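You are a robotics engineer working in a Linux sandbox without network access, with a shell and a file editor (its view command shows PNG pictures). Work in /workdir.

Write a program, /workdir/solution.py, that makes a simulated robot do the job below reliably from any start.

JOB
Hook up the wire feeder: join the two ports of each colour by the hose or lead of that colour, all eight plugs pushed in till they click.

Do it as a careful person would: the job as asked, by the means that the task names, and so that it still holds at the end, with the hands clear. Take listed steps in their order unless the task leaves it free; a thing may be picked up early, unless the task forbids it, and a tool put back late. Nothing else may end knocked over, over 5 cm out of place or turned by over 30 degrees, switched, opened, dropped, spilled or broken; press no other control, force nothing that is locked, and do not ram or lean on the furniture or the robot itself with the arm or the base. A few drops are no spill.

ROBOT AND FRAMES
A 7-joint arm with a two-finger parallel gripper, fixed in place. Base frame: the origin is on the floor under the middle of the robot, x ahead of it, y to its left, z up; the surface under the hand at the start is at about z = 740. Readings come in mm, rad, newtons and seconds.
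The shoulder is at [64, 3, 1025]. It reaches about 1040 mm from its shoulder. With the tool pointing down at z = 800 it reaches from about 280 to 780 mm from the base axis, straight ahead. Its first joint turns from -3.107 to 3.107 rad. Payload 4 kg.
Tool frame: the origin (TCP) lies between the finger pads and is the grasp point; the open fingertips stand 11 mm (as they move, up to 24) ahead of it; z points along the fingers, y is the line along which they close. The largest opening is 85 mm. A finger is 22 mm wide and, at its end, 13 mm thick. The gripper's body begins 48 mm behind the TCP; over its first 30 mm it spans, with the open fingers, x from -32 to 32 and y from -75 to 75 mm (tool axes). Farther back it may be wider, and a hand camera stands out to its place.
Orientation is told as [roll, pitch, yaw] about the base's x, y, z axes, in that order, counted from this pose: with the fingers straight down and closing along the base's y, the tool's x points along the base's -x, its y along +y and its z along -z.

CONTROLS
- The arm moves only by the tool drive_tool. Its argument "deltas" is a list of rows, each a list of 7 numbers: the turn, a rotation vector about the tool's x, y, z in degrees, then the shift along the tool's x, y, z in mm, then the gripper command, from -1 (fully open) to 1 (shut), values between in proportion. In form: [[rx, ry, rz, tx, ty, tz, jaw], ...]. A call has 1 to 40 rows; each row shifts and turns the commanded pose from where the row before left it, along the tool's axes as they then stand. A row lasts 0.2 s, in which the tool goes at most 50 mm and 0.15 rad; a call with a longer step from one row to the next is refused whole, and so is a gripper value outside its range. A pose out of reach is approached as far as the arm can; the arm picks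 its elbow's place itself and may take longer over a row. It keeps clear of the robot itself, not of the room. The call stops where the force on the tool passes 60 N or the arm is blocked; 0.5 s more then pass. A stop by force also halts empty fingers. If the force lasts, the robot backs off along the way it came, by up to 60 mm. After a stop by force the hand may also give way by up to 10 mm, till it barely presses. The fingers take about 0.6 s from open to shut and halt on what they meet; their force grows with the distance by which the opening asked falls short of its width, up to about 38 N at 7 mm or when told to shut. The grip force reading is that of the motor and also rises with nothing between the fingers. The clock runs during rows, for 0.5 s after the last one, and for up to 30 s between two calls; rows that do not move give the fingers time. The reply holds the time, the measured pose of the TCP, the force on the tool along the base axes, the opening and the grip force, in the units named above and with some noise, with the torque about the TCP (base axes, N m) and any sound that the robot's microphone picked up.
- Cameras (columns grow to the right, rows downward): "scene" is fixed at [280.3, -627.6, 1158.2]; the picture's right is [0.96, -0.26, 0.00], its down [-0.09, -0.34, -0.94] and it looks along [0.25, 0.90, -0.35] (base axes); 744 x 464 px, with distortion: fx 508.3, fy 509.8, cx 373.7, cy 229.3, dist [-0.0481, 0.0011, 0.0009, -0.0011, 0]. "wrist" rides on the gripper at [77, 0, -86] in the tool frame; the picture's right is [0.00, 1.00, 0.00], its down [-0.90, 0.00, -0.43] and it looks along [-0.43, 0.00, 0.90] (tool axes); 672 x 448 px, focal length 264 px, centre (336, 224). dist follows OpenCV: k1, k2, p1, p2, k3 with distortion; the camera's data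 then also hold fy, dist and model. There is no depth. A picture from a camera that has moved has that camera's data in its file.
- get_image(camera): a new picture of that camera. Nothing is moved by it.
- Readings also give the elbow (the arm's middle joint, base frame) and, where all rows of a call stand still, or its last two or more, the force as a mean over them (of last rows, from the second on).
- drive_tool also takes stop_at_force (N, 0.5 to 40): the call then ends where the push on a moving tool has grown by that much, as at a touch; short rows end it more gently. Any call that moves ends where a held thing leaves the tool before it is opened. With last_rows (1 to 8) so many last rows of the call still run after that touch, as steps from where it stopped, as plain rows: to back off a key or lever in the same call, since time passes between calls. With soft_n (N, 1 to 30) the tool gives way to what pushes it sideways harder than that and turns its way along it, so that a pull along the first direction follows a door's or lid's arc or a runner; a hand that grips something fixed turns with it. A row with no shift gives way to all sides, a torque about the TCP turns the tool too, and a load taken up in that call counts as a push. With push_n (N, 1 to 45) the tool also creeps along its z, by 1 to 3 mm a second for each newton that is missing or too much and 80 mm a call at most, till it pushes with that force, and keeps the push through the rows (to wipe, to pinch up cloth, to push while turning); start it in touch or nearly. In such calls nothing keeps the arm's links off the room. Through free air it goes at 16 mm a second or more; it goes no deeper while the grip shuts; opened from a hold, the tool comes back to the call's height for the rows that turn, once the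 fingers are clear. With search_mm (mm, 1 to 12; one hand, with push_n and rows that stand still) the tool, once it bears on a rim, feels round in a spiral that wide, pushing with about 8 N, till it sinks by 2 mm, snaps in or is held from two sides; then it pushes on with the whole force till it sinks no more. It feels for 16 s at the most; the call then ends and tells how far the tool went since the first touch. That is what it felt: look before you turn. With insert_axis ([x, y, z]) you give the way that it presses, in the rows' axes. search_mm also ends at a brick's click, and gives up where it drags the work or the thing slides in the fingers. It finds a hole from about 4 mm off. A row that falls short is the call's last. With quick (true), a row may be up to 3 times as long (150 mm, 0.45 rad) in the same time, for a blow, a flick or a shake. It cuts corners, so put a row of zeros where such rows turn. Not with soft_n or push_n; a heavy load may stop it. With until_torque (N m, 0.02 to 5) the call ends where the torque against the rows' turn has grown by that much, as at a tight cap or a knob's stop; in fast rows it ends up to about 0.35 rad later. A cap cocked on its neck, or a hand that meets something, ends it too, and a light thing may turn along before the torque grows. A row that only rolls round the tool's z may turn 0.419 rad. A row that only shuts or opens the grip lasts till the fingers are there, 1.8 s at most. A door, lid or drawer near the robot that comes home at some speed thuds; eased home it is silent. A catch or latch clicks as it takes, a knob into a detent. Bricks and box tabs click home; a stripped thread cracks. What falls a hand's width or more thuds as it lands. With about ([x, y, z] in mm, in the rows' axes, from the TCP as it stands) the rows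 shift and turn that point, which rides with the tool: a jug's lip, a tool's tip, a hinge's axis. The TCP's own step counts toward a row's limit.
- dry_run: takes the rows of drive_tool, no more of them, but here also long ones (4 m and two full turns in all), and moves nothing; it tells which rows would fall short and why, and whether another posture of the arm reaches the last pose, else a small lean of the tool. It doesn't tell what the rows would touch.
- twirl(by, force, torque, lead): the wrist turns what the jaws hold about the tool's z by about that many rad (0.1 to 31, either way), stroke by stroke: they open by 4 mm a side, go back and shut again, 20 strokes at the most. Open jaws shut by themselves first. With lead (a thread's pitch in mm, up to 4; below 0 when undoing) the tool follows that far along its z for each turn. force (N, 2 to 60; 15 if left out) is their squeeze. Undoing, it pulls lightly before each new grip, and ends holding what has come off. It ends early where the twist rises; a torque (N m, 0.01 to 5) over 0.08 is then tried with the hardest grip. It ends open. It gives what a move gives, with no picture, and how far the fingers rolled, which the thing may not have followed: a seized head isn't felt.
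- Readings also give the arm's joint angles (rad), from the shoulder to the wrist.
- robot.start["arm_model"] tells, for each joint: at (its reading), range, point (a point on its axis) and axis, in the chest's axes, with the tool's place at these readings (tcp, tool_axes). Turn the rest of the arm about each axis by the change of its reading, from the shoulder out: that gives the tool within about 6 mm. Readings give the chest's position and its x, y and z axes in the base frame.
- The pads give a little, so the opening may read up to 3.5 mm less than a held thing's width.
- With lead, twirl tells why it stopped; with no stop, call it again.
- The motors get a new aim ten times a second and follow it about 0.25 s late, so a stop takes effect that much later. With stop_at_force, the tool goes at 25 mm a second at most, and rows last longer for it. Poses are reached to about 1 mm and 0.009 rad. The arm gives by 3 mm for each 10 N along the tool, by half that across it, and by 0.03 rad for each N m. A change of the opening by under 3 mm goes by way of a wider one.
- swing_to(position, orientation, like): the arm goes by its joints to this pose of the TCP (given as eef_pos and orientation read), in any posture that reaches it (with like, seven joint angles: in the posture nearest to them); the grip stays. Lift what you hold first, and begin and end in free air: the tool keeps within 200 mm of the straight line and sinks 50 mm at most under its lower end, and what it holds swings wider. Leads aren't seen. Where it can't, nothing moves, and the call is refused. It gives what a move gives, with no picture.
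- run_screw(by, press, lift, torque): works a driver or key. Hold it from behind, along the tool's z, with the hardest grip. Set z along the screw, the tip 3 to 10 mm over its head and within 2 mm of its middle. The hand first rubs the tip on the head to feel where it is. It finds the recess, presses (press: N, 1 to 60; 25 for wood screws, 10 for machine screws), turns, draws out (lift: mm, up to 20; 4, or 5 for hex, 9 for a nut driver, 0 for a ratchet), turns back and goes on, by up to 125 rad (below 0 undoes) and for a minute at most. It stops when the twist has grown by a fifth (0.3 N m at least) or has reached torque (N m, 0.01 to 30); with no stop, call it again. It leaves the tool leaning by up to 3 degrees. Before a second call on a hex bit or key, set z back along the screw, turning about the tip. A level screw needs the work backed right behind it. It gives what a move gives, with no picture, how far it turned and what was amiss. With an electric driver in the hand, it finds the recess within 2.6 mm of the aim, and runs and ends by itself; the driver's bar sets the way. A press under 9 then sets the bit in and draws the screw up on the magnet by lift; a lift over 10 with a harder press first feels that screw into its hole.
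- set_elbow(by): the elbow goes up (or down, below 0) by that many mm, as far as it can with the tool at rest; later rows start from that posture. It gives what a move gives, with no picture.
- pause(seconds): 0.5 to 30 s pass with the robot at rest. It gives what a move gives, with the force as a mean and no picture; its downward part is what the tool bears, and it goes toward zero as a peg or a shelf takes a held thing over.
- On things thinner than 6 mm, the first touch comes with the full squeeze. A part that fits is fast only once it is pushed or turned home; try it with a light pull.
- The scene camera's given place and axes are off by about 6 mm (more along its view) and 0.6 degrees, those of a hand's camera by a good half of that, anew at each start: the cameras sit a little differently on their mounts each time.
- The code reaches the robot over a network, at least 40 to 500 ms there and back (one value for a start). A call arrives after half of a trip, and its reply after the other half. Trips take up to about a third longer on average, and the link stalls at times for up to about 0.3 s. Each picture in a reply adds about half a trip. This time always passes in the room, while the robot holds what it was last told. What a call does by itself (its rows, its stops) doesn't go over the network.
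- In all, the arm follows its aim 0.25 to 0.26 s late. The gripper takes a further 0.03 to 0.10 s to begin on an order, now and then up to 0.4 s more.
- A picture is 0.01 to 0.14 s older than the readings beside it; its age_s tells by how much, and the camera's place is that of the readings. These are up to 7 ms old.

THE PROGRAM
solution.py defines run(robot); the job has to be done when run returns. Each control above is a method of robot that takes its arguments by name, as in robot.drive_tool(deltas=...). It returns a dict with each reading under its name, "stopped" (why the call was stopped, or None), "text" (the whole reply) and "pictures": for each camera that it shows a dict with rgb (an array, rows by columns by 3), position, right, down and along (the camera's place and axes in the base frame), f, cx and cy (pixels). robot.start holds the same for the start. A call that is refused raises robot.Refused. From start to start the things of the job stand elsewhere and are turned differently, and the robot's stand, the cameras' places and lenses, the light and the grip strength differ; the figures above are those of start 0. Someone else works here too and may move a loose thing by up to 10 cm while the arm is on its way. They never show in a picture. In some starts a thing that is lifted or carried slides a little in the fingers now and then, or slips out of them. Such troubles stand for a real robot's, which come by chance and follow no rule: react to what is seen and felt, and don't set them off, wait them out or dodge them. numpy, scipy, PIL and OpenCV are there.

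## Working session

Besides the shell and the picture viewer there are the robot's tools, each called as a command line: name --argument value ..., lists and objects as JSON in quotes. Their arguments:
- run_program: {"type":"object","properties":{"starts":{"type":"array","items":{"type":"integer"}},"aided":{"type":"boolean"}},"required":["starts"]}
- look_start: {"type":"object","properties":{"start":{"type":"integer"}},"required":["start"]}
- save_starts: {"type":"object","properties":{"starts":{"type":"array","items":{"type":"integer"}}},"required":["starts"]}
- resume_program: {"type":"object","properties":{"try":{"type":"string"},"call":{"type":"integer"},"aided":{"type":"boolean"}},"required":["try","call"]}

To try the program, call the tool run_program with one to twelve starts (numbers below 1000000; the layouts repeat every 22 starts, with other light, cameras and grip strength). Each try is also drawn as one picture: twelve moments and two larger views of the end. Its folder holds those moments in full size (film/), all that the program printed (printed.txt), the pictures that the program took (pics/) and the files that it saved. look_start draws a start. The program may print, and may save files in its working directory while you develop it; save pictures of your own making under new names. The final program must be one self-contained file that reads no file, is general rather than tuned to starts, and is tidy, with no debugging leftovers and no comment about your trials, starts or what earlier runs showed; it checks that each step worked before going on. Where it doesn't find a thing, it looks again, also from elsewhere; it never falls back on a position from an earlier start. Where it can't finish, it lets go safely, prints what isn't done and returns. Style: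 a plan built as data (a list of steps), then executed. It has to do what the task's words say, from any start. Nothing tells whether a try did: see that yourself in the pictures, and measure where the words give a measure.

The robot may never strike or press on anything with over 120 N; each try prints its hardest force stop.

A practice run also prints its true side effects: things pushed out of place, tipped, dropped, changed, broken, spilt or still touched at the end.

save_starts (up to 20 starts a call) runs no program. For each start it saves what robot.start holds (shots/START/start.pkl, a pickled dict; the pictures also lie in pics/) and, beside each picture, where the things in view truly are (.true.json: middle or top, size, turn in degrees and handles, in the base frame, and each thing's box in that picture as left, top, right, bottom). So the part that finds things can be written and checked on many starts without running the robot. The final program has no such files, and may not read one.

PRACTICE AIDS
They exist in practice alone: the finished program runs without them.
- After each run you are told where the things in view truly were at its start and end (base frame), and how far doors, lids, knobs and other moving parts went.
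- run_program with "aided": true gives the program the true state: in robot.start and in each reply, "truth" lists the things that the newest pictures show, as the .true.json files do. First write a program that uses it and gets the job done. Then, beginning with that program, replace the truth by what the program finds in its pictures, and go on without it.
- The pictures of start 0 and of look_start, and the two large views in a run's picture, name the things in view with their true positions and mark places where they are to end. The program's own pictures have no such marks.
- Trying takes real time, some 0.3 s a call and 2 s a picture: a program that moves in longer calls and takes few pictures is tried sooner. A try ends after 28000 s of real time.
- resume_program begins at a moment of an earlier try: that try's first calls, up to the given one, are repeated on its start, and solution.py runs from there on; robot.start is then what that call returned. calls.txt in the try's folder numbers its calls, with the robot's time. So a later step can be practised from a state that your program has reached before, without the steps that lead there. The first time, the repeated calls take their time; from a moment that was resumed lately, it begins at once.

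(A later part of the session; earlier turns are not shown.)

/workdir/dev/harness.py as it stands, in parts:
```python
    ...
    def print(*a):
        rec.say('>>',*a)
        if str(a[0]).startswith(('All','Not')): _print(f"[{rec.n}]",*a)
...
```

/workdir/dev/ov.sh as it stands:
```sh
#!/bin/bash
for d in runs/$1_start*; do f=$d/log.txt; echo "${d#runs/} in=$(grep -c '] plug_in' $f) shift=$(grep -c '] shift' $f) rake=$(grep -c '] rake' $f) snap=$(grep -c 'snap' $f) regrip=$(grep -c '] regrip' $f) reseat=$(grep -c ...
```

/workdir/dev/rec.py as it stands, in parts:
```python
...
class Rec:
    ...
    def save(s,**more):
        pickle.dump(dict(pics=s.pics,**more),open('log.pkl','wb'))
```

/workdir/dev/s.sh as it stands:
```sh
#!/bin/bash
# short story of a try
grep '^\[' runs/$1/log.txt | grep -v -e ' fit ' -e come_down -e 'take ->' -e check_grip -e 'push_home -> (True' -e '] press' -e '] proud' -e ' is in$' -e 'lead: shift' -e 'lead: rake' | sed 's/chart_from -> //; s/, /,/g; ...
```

run_program --starts '[67,71,72,73,74,81,82,83,85,86,68,77]'

```text
start 67: the program ran to its end; ended at 695 s after 330 calls; force stops 0; side effects: none; picture: runs/024_start67/film.png
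truly, at the start (base frame, mm): red water hose middle [508.0, 311.0, 744.0]; red hose plug middle [546.0, 469.0, 749.0], turned -12.0 degrees; red hose plug middle [481.0, 151.0, 749.0], turned 168.0 degrees; blue water hose middle [389.0, 362.0, 744.0]; blue hose plug middle [398.0, 555.0, 749.0], turned 2.0 degrees; blue hose plug middle [413.0, 171.0, 749.0], turned -178.0 degrees; green gas hose middle [593.0, -37.0, 746.0]; green hose plug middle [552.0, 121.0, 749.0], turned 19.0 degrees; green hose plug middle [640.0, -193.0, 749.0], turned -167.0 degrees; yellow control lead middle [590.0, -95.0, 744.0]; yellow plug middle [625.0, 94.0, 749.0], turned -5.0 degrees; yellow plug middle [592.0, -287.0, 749.0], turned 176.0 degrees
truly, at the end (base frame, mm): red water hose middle [547.0, 325.0, 771.0]; red hose plug middle [638.0, 365.0, 780.0], turned -90.0 degrees; red hose plug middle [638.0, 287.0, 780.0], turned -90.0 degrees; blue water hose middle [541.0, 327.0, 767.0]; blue hose plug middle [638.0, 425.0, 780.0], turned -90.0 degrees; blue hose plug middle [637.0, 229.0, 780.0], turned -91.0 degrees; green gas hose middle [553.0, 93.0, 766.0]; green hose plug middle [637.0, 113.0, 780.0], turned -91.0 degrees; green hose plug middle [637.0, 40.0, 780.0], turned -90.0 degrees; yellow control lead middle [544.0, 73.0, 762.0]; yellow plug middle [638.0, 171.0, 780.0], turned -90.0 degrees; yellow plug middle [637.0, -40.0, 780.0], turned -91.0 degrees
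[330] All eight plugs are in.

start 71: the simulator could not run this start; take another

start 72: the program ran to its end; ended at 736 s after 344 calls; force stops 0; side effects: none; picture: runs/024_start72/film.png
truly, at the start (base frame, mm): red water hose middle [362.0, 264.0, 744.0]; red hose plug middle [299.0, 414.0, 749.0], turned 24.0 degrees; red hose plug middle [433.0, 118.0, 749.0], turned -156.0 degrees; blue water hose middle [212.0, 324.0, 744.0]; blue hose plug middle [89.0, 473.0, 749.0], turned 45.0 degrees; blue hose plug middle [359.0, 198.0, 749.0], turned -136.0 degrees; green gas hose middle [709.0, 124.0, 744.0]; green hose plug middle [578.0, 221.0, 749.0], turned 55.0 degrees; green hose plug middle [844.0, 35.0, 749.0], turned -125.0 degrees; yellow control lead middle [614.0, 172.0, 746.0]; yellow plug middle [451.0, 278.0, 749.0], turned 62.0 degrees; yellow plug middle [792.0, 99.0, 749.0], turned -118.0 degrees
truly, at the end (base frame, mm): red water hose middle [367.0, 337.0, 771.0]; red hose plug middle [405.0, 426.0, 780.0], turned -45.0 degrees; red hose plug middle [460.0, 371.0, 780.0], turned -44.0 degrees; blue water hose middle [362.0, 330.0, 769.0]; blue hose plug middle [362.0, 468.0, 780.0], turned -45.0 degrees; blue hose plug middle [500.0, 330.0, 780.0], turned -46.0 degrees; green gas hose middle [542.0, 160.0, 769.0]; green hose plug middle [583.0, 248.0, 780.0], turned -45.0 degrees; green hose plug middle [635.0, 196.0, 780.0], turned -45.0 degrees; yellow control lead middle [549.0, 149.0, 770.0]; yellow plug middle [542.0, 289.0, 780.0], turned 135.0 degrees; yellow plug middle [691.0, 140.0, 780.0], turned 135.0 degrees
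[344] All eight plugs are in.

start 73: the program ran to its end; ended at 912 s after 360 calls; force stops 0; side effects: none; picture: runs/024_start73/film.png
truly, at the start (base frame, mm): red water hose middle [572.0, 444.0, 744.0]; red hose plug middle [617.0, 600.0, 749.0], turned -14.0 degrees; red hose plug middle [536.0, 285.0, 749.0], turned 166.0 degrees; blue water hose middle [404.0, 374.0, 744.0]; blue hose plug middle [436.0, 565.0, 749.0], turned -5.0 degrees; blue hose plug middle [405.0, 181.0, 749.0], turned 175.0 degrees; green gas hose middle [537.0, -53.0, 744.0]; green hose plug middle [564.0, 107.0, 749.0], turned -8.0 degrees; green hose plug middle [519.0, -215.0, 749.0], turned 172.0 degrees; yellow control lead middle [430.0, -37.0, 744.0]; yellow plug middle [485.0, 148.0, 749.0], turned -12.0 degrees; yellow plug middle [406.0, -229.0, 749.0], turned 168.0 degrees
truly, at the end (base frame, mm): red water hose middle [497.0, 324.0, 771.0]; red hose plug middle [588.0, 365.0, 780.0], turned -90.0 degrees; red hose plug middle [588.0, 287.0, 780.0], turned -90.0 degrees; blue water hose middle [491.0, 326.0, 765.0]; blue hose plug middle [588.0, 425.0, 780.0], turned -90.0 degrees; blue hose plug middle [588.0, 229.0, 780.0], turned -90.0 degrees; green gas hose middle [497.0, 80.0, 768.0]; green hose plug middle [587.0, 113.0, 780.0], turned -91.0 degrees; green hose plug middle [588.0, 40.0, 780.0], turned -90.0 degrees; yellow control lead middle [493.0, 66.0, 770.0]; yellow plug middle [588.0, 171.0, 780.0], turned -90.0 degrees; yellow plug middle [587.0, -40.0, 780.0], turned -90.0 degrees
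[360] All eight plugs are in.

start 74: the simulator could not run this start; take another

start 81: the program ran to its end; ended at 1016 s after 410 calls; force stops 0; side effects: none; picture: runs/024_start81/film.png
truly, at the start (base frame, mm): red water hose middle [602.0, 356.0, 744.0]; red hose plug middle [596.0, 518.0, 749.0], turned 4.0 degrees; red hose plug middle [618.0, 194.0, 749.0], turned -176.0 degrees; blue water hose middle [457.0, 348.0, 744.0]; blue hose plug middle [476.0, 541.0, 749.0], turned -1.0 degrees; blue hose plug middle [471.0, 156.0, 749.0], turned 179.0 degrees; green gas hose middle [597.0, -48.0, 744.0]; green hose plug middle [619.0, 113.0, 749.0], turned -6.0 degrees; green hose plug middle [583.0, -210.0, 749.0], turned 174.0 degrees; yellow control lead middle [514.0, 24.0, 744.0]; yellow plug middle [549.0, 214.0, 749.0], turned -5.0 degrees; yellow plug middle [512.0, -169.0, 749.0], turned 174.0 degrees
truly, at the end (base frame, mm): red water hose middle [547.0, 325.0, 771.0]; red hose plug middle [637.0, 365.0, 780.0], turned -91.0 degrees; red hose plug middle [637.0, 286.0, 780.0], turned -88.0 degrees; blue water hose middle [541.0, 326.0, 767.0]; blue hose plug middle [638.0, 425.0, 780.0], turned -90.0 degrees; blue hose plug middle [637.0, 229.0, 780.0], turned -91.0 degrees; green gas hose middle [547.0, 79.0, 767.0]; green hose plug middle [638.0, 113.0, 780.0], turned -90.0 degrees; green hose plug middle [637.0, 40.0, 780.0], turned -90.0 degrees; yellow control lead middle [542.0, 65.0, 770.0]; yellow plug middle [637.0, 170.0, 780.0], turned -89.0 degrees; yellow plug middle [637.0, -40.0, 780.0], turned -90.0 degrees
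[410] All eight plugs are in.

start 82: the program ran to its end; ended at 1075 s after 452 calls; force stops 0; side effects: none; picture: runs/024_start82/film.png
truly, at the start (base frame, mm): red water hose middle [347.0, 406.0, 744.0]; red hose plug middle [227.0, 516.0, 749.0], turned 49.0 degrees; red hose plug middle [473.0, 303.0, 749.0], turned -131.0 degrees; blue water hose middle [251.0, 271.0, 744.0]; blue hose plug middle [100.0, 391.0, 749.0], turned 57.0 degrees; blue hose plug middle [421.0, 178.0, 749.0], turned -124.0 degrees; green gas hose middle [643.0, 120.0, 744.0]; green hose plug middle [522.0, 230.0, 749.0], turned 49.0 degrees; green hose plug middle [768.0, 17.0, 749.0], turned -131.0 degrees; yellow control lead middle [446.0, 40.0, 744.0]; yellow plug middle [334.0, 197.0, 749.0], turned 40.0 degrees; yellow plug middle [583.0, -97.0, 749.0], turned -140.0 degrees
truly, at the end (base frame, mm): red water hose middle [369.0, 334.0, 770.0]; red hose plug middle [404.0, 426.0, 780.0], turned -46.0 degrees; red hose plug middle [460.0, 371.0, 780.0], turned -45.0 degrees; blue water hose middle [364.0, 331.0, 763.0]; blue hose plug middle [362.0, 468.0, 780.0], turned -45.0 degrees; blue hose plug middle [501.0, 330.0, 780.0], turned -45.0 degrees; green gas hose middle [540.0, 162.0, 770.0]; green hose plug middle [583.0, 248.0, 780.0], turned -45.0 degrees; green hose plug middle [634.0, 196.0, 780.0], turned -46.0 degrees; yellow control lead middle [550.0, 147.0, 778.0]; yellow plug middle [542.0, 289.0, 780.0], turned 135.0 degrees; yellow plug middle [691.0, 140.0, 780.0], turned 135.0 degrees
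[452] All eight plugs are in.

start 83: the program ran to its end; ended at 978 s after 420 calls; force stops 0; side effects: none; picture: runs/024_start83/film.png
truly, at the start (base frame, mm): red water hose middle [341.0, 478.0, 744.0]; red hose plug middle [237.0, 602.0, 749.0], turned 42.0 degrees; red hose plug middle [453.0, 359.0, 749.0], turned -138.0 degrees; blue water hose middle [286.0, 417.0, 744.0]; blue hose plug middle [180.0, 578.0, 749.0], turned 38.0 degrees; blue hose plug middle [418.0, 275.0, 749.0], turned -142.0 degrees; green gas hose middle [511.0, 127.0, 744.0]; green hose plug middle [378.0, 219.0, 749.0], turned 57.0 degrees; green hose plug middle [650.0, 42.0, 749.0], turned -123.0 degrees; yellow control lead middle [673.0, 65.0, 744.0]; yellow plug middle [517.0, 178.0, 749.0], turned 59.0 degrees; yellow plug middle [846.0, -21.0, 749.0], turned -121.0 degrees
truly, at the end (base frame, mm): red water hose middle [368.0, 334.0, 772.0]; red hose plug middle [405.0, 426.0, 780.0], turned -45.0 degrees; red hose plug middle [460.0, 371.0, 780.0], turned -45.0 degrees; blue water hose middle [363.0, 331.0, 768.0]; blue hose plug middle [362.0, 469.0, 780.0], turned -45.0 degrees; blue hose plug middle [501.0, 330.0, 780.0], turned -46.0 degrees; green gas hose middle [543.0, 160.0, 767.0]; green hose plug middle [583.0, 248.0, 780.0], turned -45.0 degrees; green hose plug middle [635.0, 196.0, 780.0], turned -45.0 degrees; yellow control lead middle [549.0, 147.0, 769.0]; yellow plug middle [542.0, 289.0, 780.0], turned -45.0 degrees; yellow plug middle [691.0, 140.0, 780.0], turned -45.0 degrees
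[420] All eight plugs are in.

start 85: the program ran to its end; ended at 766 s after 376 calls; force stops 0; side effects: none; picture: runs/024_start85/film.png
truly, at the start (base frame, mm): red water hose middle [334.0, 397.0, 744.0]; red hose plug middle [219.0, 512.0, 749.0], turned 46.0 degrees; red hose plug middle [455.0, 289.0, 749.0], turned -134.0 degrees; blue water hose middle [395.0, 101.0, 744.0]; blue hose plug middle [289.0, 263.0, 749.0], turned 42.0 degrees; blue hose plug middle [512.0, -55.0, 749.0], turned -150.0 degrees; green gas hose middle [451.0, 125.0, 744.0]; green hose plug middle [357.0, 257.0, 749.0], turned 35.0 degrees; green hose plug middle [561.0, 6.0, 749.0], turned -138.0 degrees; yellow control lead middle [633.0, 74.0, 744.0]; yellow plug middle [504.0, 219.0, 749.0], turned 46.0 degrees; yellow plug middle [783.0, -47.0, 749.0], turned -134.0 degrees
truly, at the end (base frame, mm): red water hose middle [368.0, 334.0, 782.0]; red hose plug middle [405.0, 426.0, 780.0], turned 135.0 degrees; red hose plug middle [460.0, 370.0, 780.0], turned 136.0 degrees; blue water hose middle [362.0, 331.0, 771.0]; blue hose plug middle [362.0, 468.0, 780.0], turned -45.0 degrees; blue hose plug middle [500.0, 330.0, 780.0], turned -46.0 degrees; green gas hose middle [537.0, 172.0, 772.0]; green hose plug middle [583.0, 248.0, 780.0], turned -45.0 degrees; green hose plug middle [635.0, 196.0, 780.0], turned -45.0 degrees; yellow control lead middle [544.0, 151.0, 773.0]; yellow plug middle [542.0, 288.0, 780.0], turned -43.0 degrees; yellow plug middle [691.0, 140.0, 780.0], turned -46.0 degrees
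[376] All eight plugs are in.

start 86: the program ran to its end; ended at 746 s after 342 calls; force stops 0; side effects: none; picture: runs/024_start86/film.png
truly, at the start (base frame, mm): red water hose middle [436.0, 331.0, 744.0]; red hose plug middle [474.0, 489.0, 749.0], turned -12.0 degrees; red hose plug middle [407.0, 171.0, 749.0], turned 168.0 degrees; blue water hose middle [543.0, 443.0, 744.0]; blue hose plug middle [584.0, 632.0, 749.0], turned -7.0 degrees; blue hose plug middle [534.0, 250.0, 749.0], turned 173.0 degrees; green gas hose middle [464.0, 111.0, 744.0]; green hose plug middle [439.0, 271.0, 749.0], turned 11.0 degrees; green hose plug middle [499.0, -48.0, 749.0], turned -169.0 degrees; yellow control lead middle [521.0, 54.0, 744.0]; yellow plug middle [487.0, 244.0, 749.0], turned 15.0 degrees; yellow plug middle [587.0, -128.0, 749.0], turned -165.0 degrees
truly, at the end (base frame, mm): red water hose middle [497.0, 374.0, 771.0]; red hose plug middle [588.0, 415.0, 780.0], turned -90.0 degrees; red hose plug middle [588.0, 336.0, 780.0], turned -89.0 degrees; blue water hose middle [491.0, 377.0, 766.0]; blue hose plug middle [588.0, 475.0, 780.0], turned -90.0 degrees; blue hose plug middle [588.0, 279.0, 780.0], turned -90.0 degrees; green gas hose middle [497.0, 128.0, 768.0]; green hose plug middle [587.0, 163.0, 780.0], turned -90.0 degrees; green hose plug middle [587.0, 90.0, 780.0], turned -90.0 degrees; yellow control lead middle [492.0, 116.0, 771.0]; yellow plug middle [588.0, 221.0, 780.0], turned -89.0 degrees; yellow plug middle [587.0, 10.0, 780.0], turned -91.0 degrees
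[342] All eight plugs are in.

start 68: the program ran to its end; ended at 865 s after 407 calls; force stops 0; side effects: none; picture: runs/024_start68/film.png
truly, at the start (base frame, mm): red water hose middle [593.0, 437.0, 744.0]; red hose plug middle [576.0, 598.0, 749.0], turned 8.0 degrees; red hose plug middle [620.0, 276.0, 749.0], turned -172.0 degrees; blue water hose middle [502.0, 466.0, 744.0]; blue hose plug middle [489.0, 659.0, 749.0], turned 9.0 degrees; blue hose plug middle [547.0, 278.0, 749.0], turned -171.0 degrees; green gas hose middle [628.0, -33.0, 744.0]; green hose plug middle [625.0, 129.0, 749.0], turned 2.0 degrees; green hose plug middle [639.0, -196.0, 749.0], turned -178.0 degrees; yellow control lead middle [430.0, -36.0, 744.0]; yellow plug middle [461.0, 155.0, 749.0], turned -5.0 degrees; yellow plug middle [430.0, -229.0, 749.0], turned 175.0 degrees
truly, at the end (base frame, mm): red water hose middle [547.0, 325.0, 776.0]; red hose plug middle [637.0, 365.0, 780.0], turned -88.0 degrees; red hose plug middle [637.0, 287.0, 779.0], turned -92.0 degrees; blue water hose middle [541.0, 327.0, 769.0]; blue hose plug middle [638.0, 425.0, 780.0], turned -90.0 degrees; blue hose plug middle [637.0, 229.0, 780.0], turned -91.0 degrees; green gas hose middle [547.0, 79.0, 769.0]; green hose plug middle [637.0, 113.0, 780.0], turned -90.0 degrees; green hose plug middle [637.0, 40.0, 780.0], turned -90.0 degrees; yellow control lead middle [542.0, 66.0, 772.0]; yellow plug middle [637.0, 170.0, 780.0], turned -89.0 degrees; yellow plug middle [637.0, -40.0, 780.0], turned -90.0 degrees
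[407] All eight plugs are in.

start 77: the simulator could not run this start; take another
```

```bash
cd /workdir; dev/ov.sh 024 12 2>&1 | grep -v 'has slipped'; ls runs | grep 024; ls runs/024_start71 runs/024_start74 runs/024_start77 2>&1 | head -30
```

```text
024_start67 in=10 shift=2 rake=0 snap=8 regrip=0 reseat=0 thud=0 proud=-0.1 -0.2 -0.3 -0.3 0.3 -0.3 0.3 0.1 
      [40 93s] >> DROP (-89, 81, 835.0) 0.2
      [196 404s] >> DROP (-28, 66, 822.5) 0.0
024_start68 in=10 shift=5 rake=0 snap=8 regrip=0 reseat=1 thud=0 proud=-0.2 0.0 0.4 -0.3 0.4 1.6 1.0 0.5 
      [121 257s] >> DROP (161, 83, 834.9) 0.0
      [237 462s] >> connect: something is under the fingers beside the blue plug
024_start71 in=6 shift=0 rake=0 snap=4 regrip=1 reseat=0 thud=1 proud=
      [107 216s] >> DROP (93, 81, 836.9) 0.0
      [159 304s] >> DROP (280, 225, 831.7) 0.0
      [211 399s] >> connect: there is no place to take hold of the yellow lead
      [227 423s] >> connect: there is no place to take hold of the yellow lead
      [243 447s] >> connect: there is no place to take hold of the yellow lead
      [259 471s] >> connect: there is no place to take hold of the yellow lead
024_start72 in=11 shift=1 rake=0 snap=8 regrip=4 reseat=0 thud=0 proud=-0.5 -0.2 -0.1 -0.6 0.2 0.2 0.5 0.4 
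      [44 90s] >> DROP (-239, 85, 837.6) 0.0
      [90 178s] >> DROP (-64, 95, 835.8) 0.2
      [118 226s] >> DROP (-90, 81, 835.8) 0.0
024_start73 in=12 shift=0 rake=0 snap=8 regrip=2 reseat=0 thud=1 proud=-0.5 -0.3 -0.2 -0.3 -0.1 -0.5 -0.2 -0.0 
      [78 180s] >> DROP (266, 125, 838.1) 0.1
      [131 311s] >> DROP (-159, 70, 831.0) 0.0
      [143 333s] >> connect: the green plug does not lie as it was charted
      [169 397s] >> DROP (-86, 69, 856.0) 0.0
024_start74 in=8 shift=3 rake=0 snap=7 regrip=1 reseat=0 thud=0 proud=
      [207 450s] >> DROP (-237, 79, 838.7) 0.0
024_start77 in=8 shift=5 rake=0 snap=6 regrip=0 reseat=0 thud=1 proud=
      [90 168s] >> DROP (225, 98, 835.6) 0.0
      [254 490s] >> connect: the hand or the lead has snagged
      [299 577s] >> DROP (-236, 78, 835.1) 0.0
024_start81 in=11 shift=3 rake=1 snap=8 regrip=1 reseat=0 thud=0 proud=0.3 -0.0 0.1 0.0 0.2 0.3 0.9 0.4 
      [82 192s] >> connect: the hand or the lead has snagged
      [140 311s] >> DROP (-99, 95, 834.7) 0.0
      [162 350s] >> DROP (-95, 92, 824.1) 0.3
      [185 397s] >> DROP (-91, 81, 834.0) 0.0
024_start82 in=15 shift=4 rake=0 snap=8 regrip=0 reseat=0 thud=0 proud=-0.2 0.5 0.3 -0.0 0.4 0.4 0.6 -0.0 
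      [97 200s] >> DROP (88, 72, 837.7) 0.0
      [108 217s] >> connect: the red plug does not lie as it was charted
      [119 236s] >> connect: the red plug does not lie as it was charted
      [130 255s] >> connect: the red plug does not lie as it was charted
      [141 274s] >> connect: the red plug does not lie as it was charted
      [212 435s] >> DROP (5, 196, 833.0) 0.0
      [236 479s] >> DROP (31, 65, 819.3) 0.2
024_start83 in=11 shift=5 rake=0 snap=8 regrip=0 reseat=0 thud=0 proud=-0.3 -0.2 0.2 -0.4 0.4 0.0 0.1 0.1 
      [88 196s] >> DROP (65, 133, 835.2) 0.0
      [133 282s] >> DROP (94, 85, 835.6) 0.1
      [258 540s] >> DROP (-30, 78, 835.8) 0.1
024_start85 in=11 shift=2 rake=0 snap=8 regrip=0 reseat=0 thud=0 proud=-0.3 -0.4 0.2 -0.4 0.8 0.8 0.6 0.5 
      [43 92s] >> DROP (91, 80, 835.6) 0.3
      [66 120s] >> DROP (81, 64, 803.1) 0.0
      [90 156s] >> DROP (89, 71, 831.4) 0.0
024_start86 in=9 shift=3 rake=0 snap=8 regrip=1 reseat=0 thud=1 proud=-0.4 -0.0 -0.1 -0.4 0.2 -0.1 -0.0 0.2 
      [105 228s] >> DROP (56, 110, 870.4) 0.0
024_start67
024_start68
024_start71
024_start72
024_start73
024_start74
024_start77
024_start81
024_start82
024_start83
024_start85
024_start86
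runs/024_start71:
log.txt
pics
printed.txt
solution.py

runs/024_start74:
log.txt
pics
printed.txt
solution.py

runs/024_start77:
log.txt
pics
printed.txt
solution.py
```

```bash
cd /workdir && for s in 71 74 77; do echo == $s; ls -la --time-style=full-iso runs/024_start$s/log.txt | cut -c30-; cat runs/024_start$s/printed.txt | tail -3; tail -6 runs/024_start$s/log.txt | cut -c1-190; done; ls -la --time-style=full-iso runs/024_start*/log.txt | awk '{print $7,$9}'; dev/s.sh 024_start71 40; free -m; df -h /workdir | tail -1
```

```text
== 71
2 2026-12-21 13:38:00.869820926 +0000 runs/024_start71/log.txt
   265 picture 82 wrist
   266 482.0 drive 6  p[516.2, -141.1, 965.2] o[0.0, 8.0, 0.0] F[0.8, 0.3, 0.9] w85.1 q6=-1.552 q7=-0.271 
   267 picture 83 wrist
[267 482s] chart_from -> b[(-49, 283, -96)] y[]
   268 485.6 drive 7  p[541.9, -342.9, 946.3] o[0.0, 8.4, -20.2] F[1.0, -0.7, -0.8] w85.1 q6=-1.719 q7=-0.094 
   269 picture 84 wrist
== 74
0 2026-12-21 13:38:21.465821912 +0000 runs/024_start74/log.txt
   314 672.5 drive 6 stop_at_force=4 p[387.1, 243.8, 775.8] o[0.1, -11.9, 170.4] F[-0.9, 0.4, -0.5] w22.3 q6=-1.33 q7=1.428 
   315 675.1 drive 12 stop_at_force=2.5 p[388.2, 244.3, 765.8] o[-0.1, -12.4, 170.5] F[-0.5, 0.0, -0.1] w22.3 q6=-1.332 q7=1.428 stopped in row 9: the force on the tool changed by as much as
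[315 675s] come_down -> -0.7
   316 676.3 drive 1  p[387.6, 244.5, 766.0] o[-0.1, -12.3, 170.5] F[0.6, -0.5, 1.5] w5.0 q6=-1.332 q7=1.426 
   317 685.2 drive 40 stop_at_force=8.0 p[457.0, 320.6, 860.8] o[-0.3, -12.4, 129.4] F[-0.4, 0.2, -0.3] w5.0 q6=-1.292 q7=0.915 
   318 694.9 drive 36 stop_at_force=8.0 p[508.0, 394.0, 776.6] o[-0.1, -12.2, 90.2] F[-0.4, -0.3, -2.4] w5.0 q6=-1.014 q7=0.23 
== 77
7 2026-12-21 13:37:33.533819618 +0000 runs/024_start77/log.txt
   338 639.2 drive 5  p[434.4, 328.6, 936.5] o[-0.2, 15.1, 0.2] F[0.3, 0.4, -0.2] w85.3 q6=-1.496 q7=-1.066 
   339 picture 92 wrist
   340 642.4 drive 12  p[432.9, -51.3, 936.0] o[0.1, 15.0, -0.2] F[0.2, -0.1, 0.5] w85.3 q6=-1.435 q7=-0.456 
   341 picture 93 wrist
   342 645.3 drive 10  p[541.2, -343.8, 944.2] o[0.0, 8.0, -20.1] F[0.2, -0.2, 0.6] w85.3 q6=-1.691 q7=-0.082 
   343 picture 94 wrist
13:53:14.501864648 runs/024_start67/log.txt
13:56:48.249874876 runs/024_start68/log.txt
13:38:00.869820926 runs/024_start71/log.txt
13:56:04.065872762 runs/024_start72/log.txt
13:56:52.021875057 runs/024_start73/log.txt
13:38:21.465821912 runs/024_start74/log.txt
13:37:33.533819618 runs/024_start77/log.txt
13:58:13.325878948 runs/024_start81/log.txt
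14:02:02.561889918 runs/024_start82/log.txt
13:58:00.837878350 runs/024_start83/log.txt
13:55:11.437870244 runs/024_start85/log.txt
13:53:39.485865843 runs/024_start86/log.txt
[28 59s] r[(39,80,-90),(351,56,84)] g[(-366,27,-78),(-57,68,96)] b[(318,175,78),(-47,248,-102)] y[(-347,233,-102),(11,140,72)]
[28 59s] plug_in ('green',(-57,68,749),'->',(-86,0,780))
[32 67s] measure -> ((-57,69,749),0,'tilt',5.0,'w',26.0,'roll',0.0,'perch',False)
[39 78s] hold -> (array([-0.7, 0. ,15.9]),np.float64(-4))
[57 116s] r[(39,80,-90),(354,56,84)] g[(-254,260,-126)] b[(318,175,78),(-47,248,-102)] y[(13,140,66)]
[57 116s] plug_in ('green',(-254,260,749),'->',(-159,0,780))
[61 124s] measure -> ((-255,261,749),0,'tilt',12.0,'w',28.0,'roll',0.0,'perch',True)
[68 134s] hold -> (array([ 0.7, 0. ,22.1]),np.float64(-11))
[70 139s] regrip (-255,236,749)
[71 141s] hold -> (array([-0.6, 0. ,17.9]),np.float64(-11))
[94 189s] r[(39,80,-90),(352,56,84)] b[(325,218,72),(-47,290,-90)] y[]
[94 189s] plug_in ('red',(39,80,749),'->',(88,0,780))
[98 197s] measure -> ((38,80,749),0,'tilt',12.0,'w',28.0,'roll',0.0,'perch',False)
[103 205s] hold -> (array([ 1.1, 0. ,17. ]),np.float64(-12))
[107 216s] >> DROP (93,81,836) 0.0
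[107 216s] >> connect: the lead has slipped out of the fingers
[116 227s] r[(351,213,108),(70,76,-60)] b[(320,232,84),(-50,285,-102)] y[]
[116 227s] plug_in ('red',(70,76,749),'->',(88,0,780))
[120 233s] measure -> ((71,76,749),0,'tilt',12.0,'w',28.0,'roll',0.0,'perch',False)
[126 243s] hold -> (array([ 0.4, 0. ,17.1]),np.float64(-11))
[144 278s] r[(288,226,114)] b[(320,255,90),(-49,286,-102)] y[]
[144 278s] plug_in ('red',(288,226,749),'->',(166,0,780))
[148 287s] measure -> ((287,227,749),0,'tilt',12.0,'w',28.0,'roll',0.0,'perch',True)
[155 298s] hold -> (array([-0.8, 0. ,19.1]),np.float64(-12))
[159 304s] >> DROP (280,225,831) 0.0
[159 304s] >> connect: the lead has slipped out of the fingers
[169 318s] r[(261,257,126)] b[(-49,284,-96)] y[]
[169 318s] plug_in ('red',(261,257,749),'->',(166,0,780))
[173 327s] measure -> ((260,257,749),0,'tilt',12.0,'w',26.0,'roll',0.0,'perch',False)
[180 338s] hold -> (array([-1. , 0. ,17.4]),np.float64(-11))
[203 387s] b[(-49,283,-96)] y[]
[211 399s] b[(-49,283,-96)] y[]
[211 399s] >> connect: there is no place to take hold of the yellow lead
[219 411s] b[(-49,283,-96)] y[]
[227 423s] b[(-49,283,-96)] y[]
[227 423s] >> connect: there is no place to take hold of the yellow lead
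[235 434s] b[(-50,283,-96)] y[]
[243 447s] b[(-50,283,-96)] y[]
[243 447s] >> connect: there is no place to take hold of the yellow lead
[251 458s] b[(-50,284,-96)] y[]
               total        used        free      shared  buff/cache   available
Mem:            3987         388        3329          13         511        3598
Swap:              0           0           0
/dev/vda        252G  5.9G   76G   8% /
```

```bash
cd /workdir && (dmesg 2>/dev/null | grep -i -e 'killed process' -e oom | tail -5); ls runs/024_start71/pics | head -5; ls runs/024_start71/pics | wc -l; awk '/^\[39 /{f=1} f{print} /^\[94 /{exit}' runs/024_start71/log.txt | cut -c1-170 | grep -v '^\[.* fit' ; grep -n thud runs/024_start71/log.txt | cut -c1-200
```

```text
000_scene.json
000_scene.png
000_wrist.json
000_wrist.png
005_wrist.json
174
[39 78s] hold -> (array([-0.7,  0. , 15.9]), np.float64(-4.9))
   40 86.3 drive 40 stop_at_force=8.0 p[578.8, 112.6, 820.6] o[0.2, -5.1, 17.7] F[0.6, -0.3, -1.2] w18.0 q6=-1.079 q7=-0.667 
   41 89.6 drive 13 stop_at_force=8.0 p[595.2, 114.0, 795.0] o[0.1, -4.9, -0.2] F[0.1, -1.0, 0.3] w18.0 q6=-1.028 q7=-0.955 
   42 picture 14 wrist
[42 90s] check_grip -> (array([-1.7,  0. , 16.8]), np.float64(-5.0))
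   43 92.5 drive 4 stop_at_force=8.0 p[603.9, 113.3, 796.3] o[0.1, -4.9, -0.2] F[0.5, -1.3, -0.1] w18.0 q6=-1.044 q7=-0.932 
   44 93.6 drive 2  p[605.3, 113.5, 797.5] o[0.1, -4.9, -0.2] F[-0.1, -0.5, -0.6] w18.0 q6=-1.047 q7=-0.929 
   45 96.7 drive 16 stop_at_force=6 p[623.8, 112.7, 796.1] o[0.1, -4.9, -0.2] F[0.4, -0.1, -1.9] w18.0 q6=-1.073 q7=-0.883 stopped in row 12: the force on the tool change
   46 100.3 drive 15 stop_at_force=24 p[630.9, 112.7, 795.6] o[0.0, -4.0, 0.0] F[1.3, 1.3, -1.3] w18.0 q6=-1.105 q7=-0.845 heard: snap | stopped in row 14: the force on t
[46 100s] press -> (True, np.float64(-2.4))
[46 100s] push_home -> (True, (-86, 19, 778.9))
   47 101.5 drive 1  p[630.2, 112.4, 797.2] o[-0.1, -4.9, 0.0] F[-0.2, 0.3, -0.5] w27.4 q6=-1.087 q7=-0.86 
   48 104.2 drive 10 stop_at_force=8.0 p[631.3, 112.1, 840.6] o[-0.1, -4.9, 0.0] F[-0.6, -0.1, -0.4] w27.4 q6=-1.164 q7=-0.817 
   49 105.9 drive 5  p[552.8, 115.5, 875.6] o[-0.1, -4.9, 0.0] F[0.1, -0.5, -0.1] w27.4 q6=-1.101 q7=-0.935 
   50 108.4 drive 9  p[514.5, -144.2, 965.4] o[-0.1, 7.7, -0.1] F[-0.2, -0.7, -0.5] w84.4 q6=-1.569 q7=-0.295 
   51 picture 15 wrist
   52 110.9 drive 7  p[517.4, 50.1, 964.3] o[-0.1, 8.0, -0.2] F[-0.4, -0.2, 0.0] w84.4 q6=-1.508 q7=-0.667 
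   53 picture 16 wrist
   54 113.2 drive 6  p[516.3, 239.1, 962.4] o[-0.2, 8.1, -0.2] F[-0.7, 0.2, -0.4] w84.4 q6=-1.548 q7=-0.939 
   55 picture 17 wrist
   56 115.7 drive 6  p[515.1, 429.2, 964.3] o[0.1, 8.1, 0.0] F[-0.1, 0.4, -0.1] w84.4 q6=-1.765 q7=-0.991 
   57 picture 18 wrist
[57 116s] chart_from -> r[(39, 80, -90), (354, 56, 84)] g[(-254, 260, -126)] b[(318, 175, 78), (-47, 248, -102)] y[(13, 140, 66)]
[57 116s] plug_in ('green', (-254, 260, 749.3), '->', (-159, 0, 780.3))
   58 122.4 drive 21  p[337.0, -8.8, 861.0] o[0.0, -11.9, -125.9] F[-0.3, 0.5, 0.3] w28.0 q6=-0.82 q7=-2.747 
   59 picture 19 wrist
   60 124.5 drive 4  p[392.9, -52.6, 820.6] o[0.1, -12.0, -126.9] F[0.2, 0.3, -0.6] w28.0 q6=-0.768 q7=-2.702 
   61 picture 20 wrist
[61 124s] measure -> ((-255, 261, 749.3), 0, 'tilt', 12.0, 'w', 28.0, 'roll', 0.0, 'perch', True)
   62 126.2 drive 2  p[394.1, -51.8, 798.7] o[0.2, -12.0, -126.9] F[0.8, 0.7, -0.2] w28.0 q6=-0.707 q7=-2.745 
   63 127.4 drive 2  p[394.5, -53.9, 798.7] o[-0.3, -11.9, -127.3] F[0.2, -0.1, 0.4] w28.0 q6=-0.717 q7=-2.733 
   64 128.5 drive 2  p[394.3, -53.8, 798.6] o[0.2, -12.0, -127.4] F[-0.1, 0.3, 0.7] w28.0 q6=-0.709 q7=-2.745 
   65 129.6 drive 2  p[393.7, -53.0, 798.6] o[0.2, -12.0, -127.4] F[-0.1, 0.6, 0.4] w28.0 q6=-0.707 q7=-2.747 
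   66 131.5 drive 6 stop_at_force=4 p[392.3, -53.0, 773.4] o[0.1, -12.0, -126.8] F[0.6, 0.4, 0.6] w28.0 q6=-0.634 q7=-2.789 
   67 132.9 drive 11 stop_at_force=2.5 p[393.3, -52.3, 770.7] o[0.1, -12.0, -126.9] F[-0.4, 0.0, 0.5] w28.0 q6=-0.628 q7=-2.794 stopped in row 3: the force on the tool ch
[67 133s] come_down -> 4.7
   68 134.0 drive 1  p[393.2, -52.0, 771.1] o[0.0, -11.9, -126.8] F[-0.7, 0.8, 1.2] w17.4 q6=-0.63 q7=-2.791 
[68 134s] hold -> (array([ 0.7,  0. , 22.1]), np.float64(-11.9))
   69 136.6 drive 9 stop_at_force=8.0 p[416.8, -52.1, 782.9] o[0.1, -12.0, -126.8] F[-0.3, -0.3, -0.8] w17.4 q6=-0.709 q7=-2.74 heard: thud, thud | 
   70 138.7 drive 7 stop_at_force=4 p[418.5, -52.5, 771.1] o[0.0, -12.0, -126.8] F[0.5, 0.5, -0.1] w17.4 q6=-0.681 q7=-2.754 
[70 139s] regrip (-255, 236, 749.3)
   71 140.9 drive 5  p[419.0, -52.5, 766.7] o[-0.5, -11.9, -126.7] F[0.4, 0.0, 0.4] w17.4 q6=-0.679 q7=-2.749 
[71 141s] hold -> (array([-0.6,  0. , 17.9]), np.float64(-11.9))
   72 149.6 drive 40 stop_at_force=8.0 p[528.8, 18.9, 822.6] o[-0.2, -11.9, -80.5] F[0.8, -0.7, -0.6] w17.4 q6=-0.915 q7=-2.166 
   73 157.9 drive 38 stop_at_force=8.0 p[593.2, 39.4, 797.5] o[0.0, -12.0, 0.0] F[-0.3, -0.8, -0.4] w17.4 q6=-0.771 q7=-0.932 
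   74 picture 21 wrist
[74 158s] check_grip -> (array([-9.3,  0. , 21.7]), np.float64(-11.2))
   75 160.1 drive 2 stop_at_force=8.0 p[595.3, 40.6, 801.1] o[0.1, -11.1, 0.0] F[0.7, -0.4, 0.1] w17.4 q6=-0.805 q7=-0.901 
   76 161.2 drive 2  p[596.4, 39.7, 800.1] o[0.1, -11.1, 0.0] F[-0.3, 0.0, -0.1] w17.4 q6=-0.805 q7=-0.899 
   77 162.3 drive 2  p[595.7, 40.0, 800.2] o[0.1, -11.1, 0.0] F[-0.1, -0.1, -0.7] w17.4 q6=-0.803 q7=-0.902 
   78 163.4 drive 2  p[594.8, 39.3, 800.0] o[0.1, -11.1, 0.0] F[-1.1, -0.2, -0.9] w17.4 q6=-0.801 q7=-0.902 
   79 166.8 drive 17 stop_at_force=6 p[614.8, 40.0, 798.7] o[0.1, -11.0, 0.0] F[0.5, -0.9, -3.2] w17.4 q6=-0.843 q7=-0.862 stopped in row 13: the force on the tool change
   80 170.3 drive 14 stop_at_force=24 p[621.0, 39.8, 798.4] o[-0.1, -9.6, 0.2] F[-22.7, -1.2, 3.1] w17.4 q6=-0.892 q7=-0.817 heard: snap | 
   81 171.5 drive 2  p[620.9, 39.8, 798.2] o[0.0, -9.9, 0.1] F[-15.5, -0.2, 3.0] w17.4 q6=-0.881 q7=-0.824 
   82 172.6 drive 2  p[620.9, 39.8, 798.2] o[0.0, -9.9, 0.1] F[-13.4, -2.7, 0.0] w17.4 q6=-0.881 q7=-0.826 
   83 173.7 drive 2  p[620.9, 39.8, 798.1] o[0.0, -10.0, 0.0] F[-11.0, -1.4, -0.8] w17.4 q6=-0.878 q7=-0.827 
[83 174s] press -> (True, np.float64(-2.5))
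[83 174s] push_home -> (True, (-159, 19, 778.3))
   84 175.2 drive 1  p[620.9, 39.9, 798.2] o[0.0, -9.9, 0.0] F[-0.6, -0.6, -0.4] w27.4 q6=-0.88 q7=-0.826 
   85 177.9 drive 10 stop_at_force=8.0 p[626.4, 38.5, 840.7] o[0.1, -11.3, 0.0] F[-0.5, 0.0, 0.4] w27.4 q6=-0.93 q7=-0.78 
   86 179.7 drive 5  p[556.5, 41.2, 872.8] o[0.0, -12.3, -0.1] F[-0.1, -0.2, -0.3] w27.4 q6=-0.855 q7=-0.867 
   87 181.9 drive 7  p[515.9, -140.4, 965.4] o[0.2, 7.7, 0.0] F[-0.4, -0.1, -0.7] w85.2 q6=-1.524 q7=-0.243 
   88 picture 22 wrist
   89 184.2 drive 6  p[514.1, 47.2, 965.0] o[-0.1, 7.8, -0.1] F[-0.2, 0.2, 0.3] w85.2 q6=-1.464 q7=-0.611 
   90 picture 23 wrist
   91 186.8 drive 7  p[518.3, 235.4, 964.9] o[-0.1, 7.8, -0.2] F[-0.4, 0.8, 0.0] w85.2 q6=-1.524 q7=-0.89 
   92 picture 24 wrist
   93 189.4 drive 7  p[516.8, 429.1, 966.0] o[-0.1, 8.0, -0.2] F[0.0, -0.3, -0.2] w85.2 q6=-1.763 q7=-0.97 
   94 picture 25 wrist
[94 189s] chart_from -> r[(39, 80, -90), (352, 56, 84)] b[(325, 218, 72), (-47, 290, -90)] y[]
93:   69 136.6 drive 9 stop_at_force=8.0 p[416.8, -52.1, 782.9] o[0.1, -12.0, -126.8] F[-0.3, -0.3, -0.8] w17.4 q6=-0.709 q7=-2.74 heard: thud, thud | 
```

```bash
cd /workdir && ls runs/024_start71/pics | grep png | sed -n 8,26p | tr '\n' ' '; python3 - <<'EOF'
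from PIL import Image; import glob,numpy as np
d='runs/024_start71/pics/'
ims=[np.array(Image.open(d+f'{n:03d}_wrist.png').convert('RGB')) for n in (26,51,53,59,61,88)]
Image.fromarray(np.vstack([np.hstack(ims[i:i+2]) for i in range(0,6,2)])).save('v/m.png')
EOF
```

```text
017_wrist.png 020_wrist.png 022_wrist.png 027_wrist.png 030_wrist.png 032_wrist.png 034_wrist.png 037_wrist.png 039_wrist.png 052_wrist.png 064_wrist.png 066_wrist.png 069_wrist.png 071_wrist.png 074_wrist.png 076_wrist.png 093_wrist.png 109_wrist.png 111_wrist.png Traceback (most recent call last):
  File "<stdin>", line 3, in <module>
    fp = builtins.open(filename, "rb")
FileNotFoundError: [Errno 2] No such file or directory: 'runs/024_start71/pics/026_wrist.png'
```

View /workdir/v/m.png

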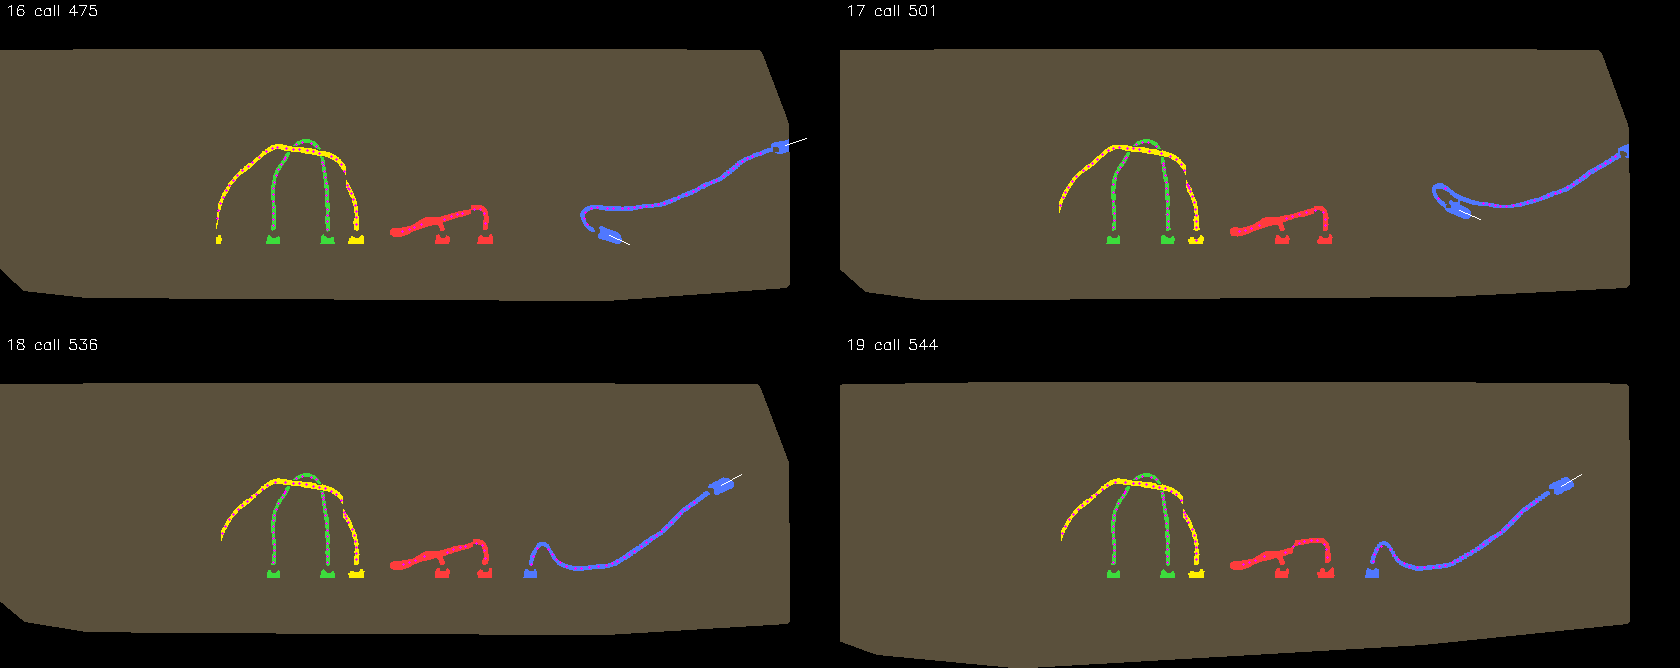

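```bash
cd /workdir && grep -E '^ +(2[0-9]) picture' runs/024_start71/log.txt | tr '\n' ' '; python3 - <<'EOF'
from PIL import Image; import glob,numpy as np
fs=sorted(glob.glob('runs/024_start71/pics/*_wrist.png'))[1:]
print(len(fs))
ims=[np.array(Image.open(fs[n]).convert('RGB')) for n in (8,15,16,19,20,22)]
Image.fromarray(np.vstack([np.hstack(ims[i:i+2]) for i in range(0,6,2)])).save('v/m.png')
EOF
```

```text
   22 picture 8 wrist    24 picture 9 wrist    26 picture 10 wrist    28 picture 11 wrist 85
```

View /workdir/v/m.png

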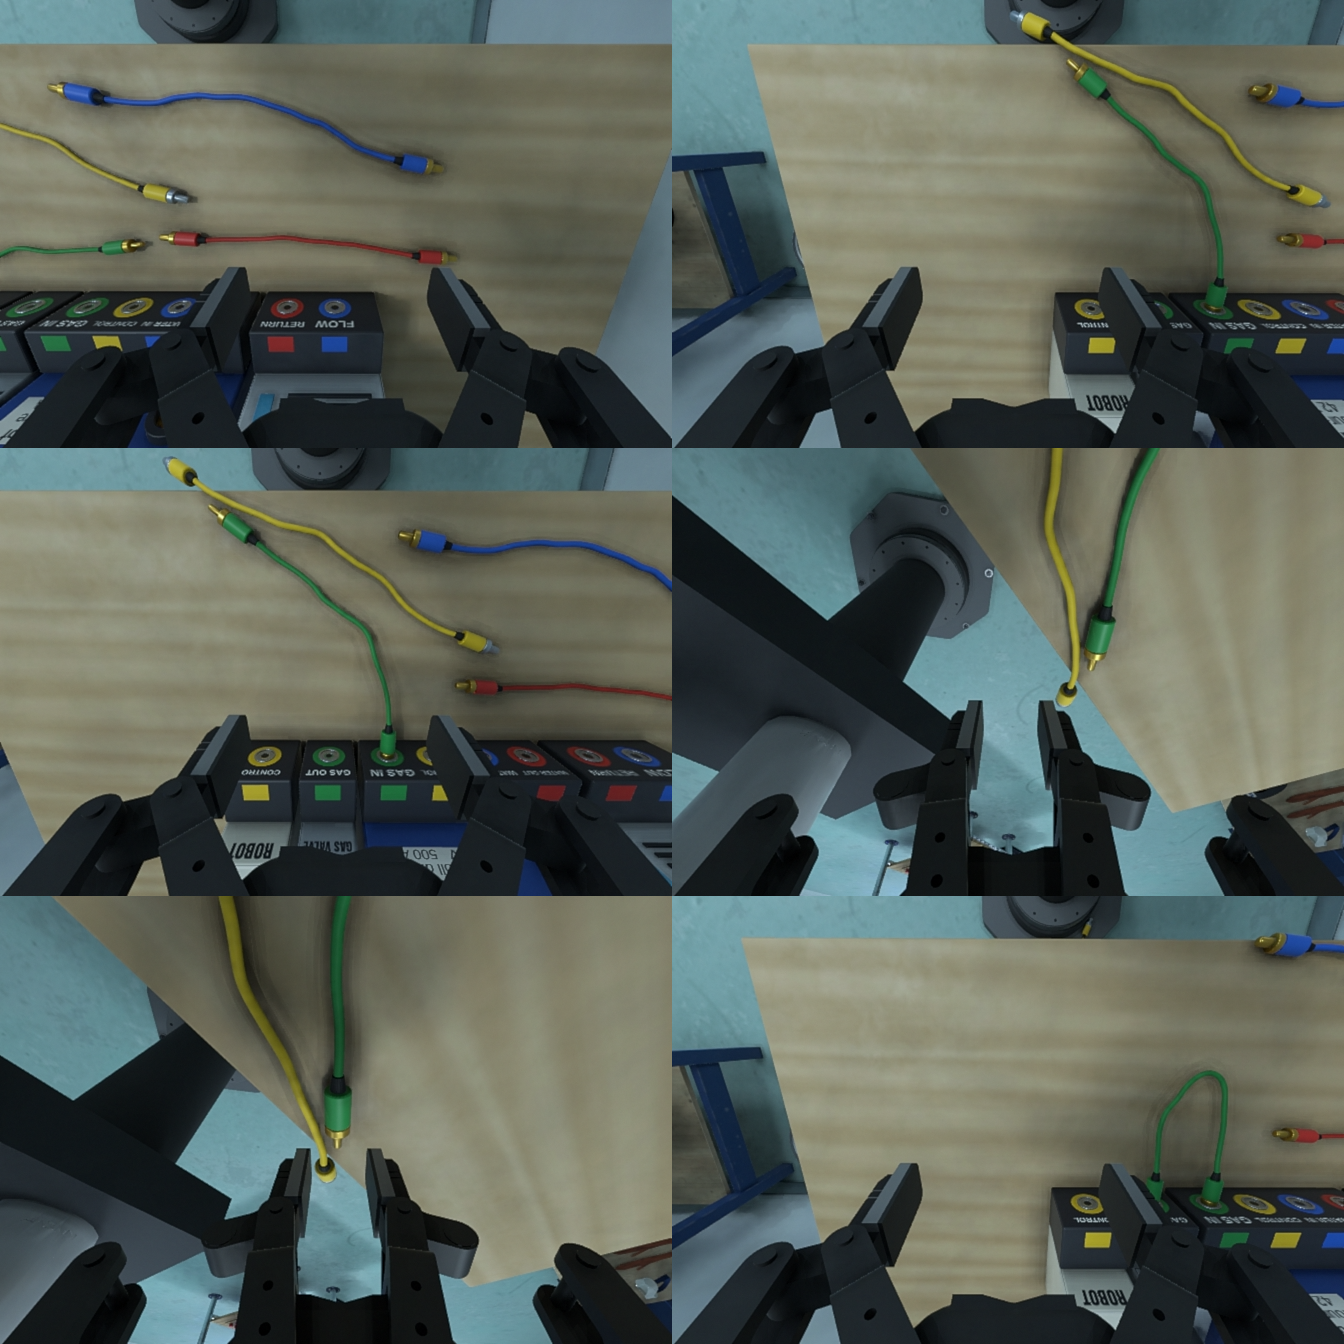

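```bash
cd /workdir && cat > dev/t9.py <<'EOF'
# how far loose leads get pushed out, from the logs
import re,glob,sys,ast
for f in sorted(sum((glob.glob(f'runs/{b}_start*/log.txt') for b in sys.argv[1:]),[])):
    touched=set(); first={}; out={}; last=None
    for l in open(f):
        m=re.match(r"\[(\d+) \d+s\] (plug_in|shift) \('(\w)",l)
        if m: touched.add(m[3]); last=m[2][0]+':'+m[3]
        m=re.match(r'\[(\d+) \d+s\] chart_from -> (.*)',l)
        if m:
            for c,v in re.findall(r'(\w)(\[.*?\])',m[2]):
                v=ast.literal_eval(v); d=max([p[1] for p in v] or [0])
                first.setdefault(c,(d,len(v)))
                if c not in touched and (d>first[c][0]+20 and d>225 or len(v)<first[c][1]):
                    t=f"{d}/{len(v)}"
                    if c not in out: out[c]=[f"{first[c][0]}->",last]
                    if out[c][-1]!=t: out[c].append(t)
    s=int(re.search(r'start(\d+)',f)[1])
    if out: print(f[5:-8],'L',s%22,' '.join(f"{c}:{' '.join(map(str,v))}" for c,v in out.items()))
EOF
python3 dev/t9.py 021 022 023 024
```

```text
021_start11 L 11 r:46-> None 61/1 y:187-> s:g 252/2 251/2 250/2
021_start3 L 3 y:142-> p:g 0/0
021_start6 L 6 y:85-> p:g 96/1
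021_start7 L 7 b:197-> p:r 257/2 268/2 264/2 267/2 264/2
022_start12 L 12 y:113-> None 113/1
022_start13 L 13 b:150-> p:r 146/1
022_start5 L 5 y:234-> p:g 275/2 276/2 277/2 276/2
023_start46 L 2 b:162-> p:r 163/1
023_start56 L 12 y:112-> s:g 82/1
023_start57 L 13 b:150-> s:r 149/1
023_start58 L 14 y:44-> p:g 44/1 45/1
024_start67 L 1 b:253-> p:r 277/2 278/2 277/2 278/2 276/2
024_start68 L 2 b:163-> p:r 151/1 152/1
024_start71 L 5 y:233-> p:g 140/1 0/0 b:248-> p:g 290/2 285/2 286/2 284/1 283/1 284/1 283/1
024_start77 L 11 y:187-> p:g 261/2 262/2 b:256-> s:y 157/1 0/0
024_start82 L 16 y:258-> p:g 280/2 279/2 280/2 289/2 291/2 292/2 291/2
024_start83 L 17 g:178-> p:r 254/2 253/2
```

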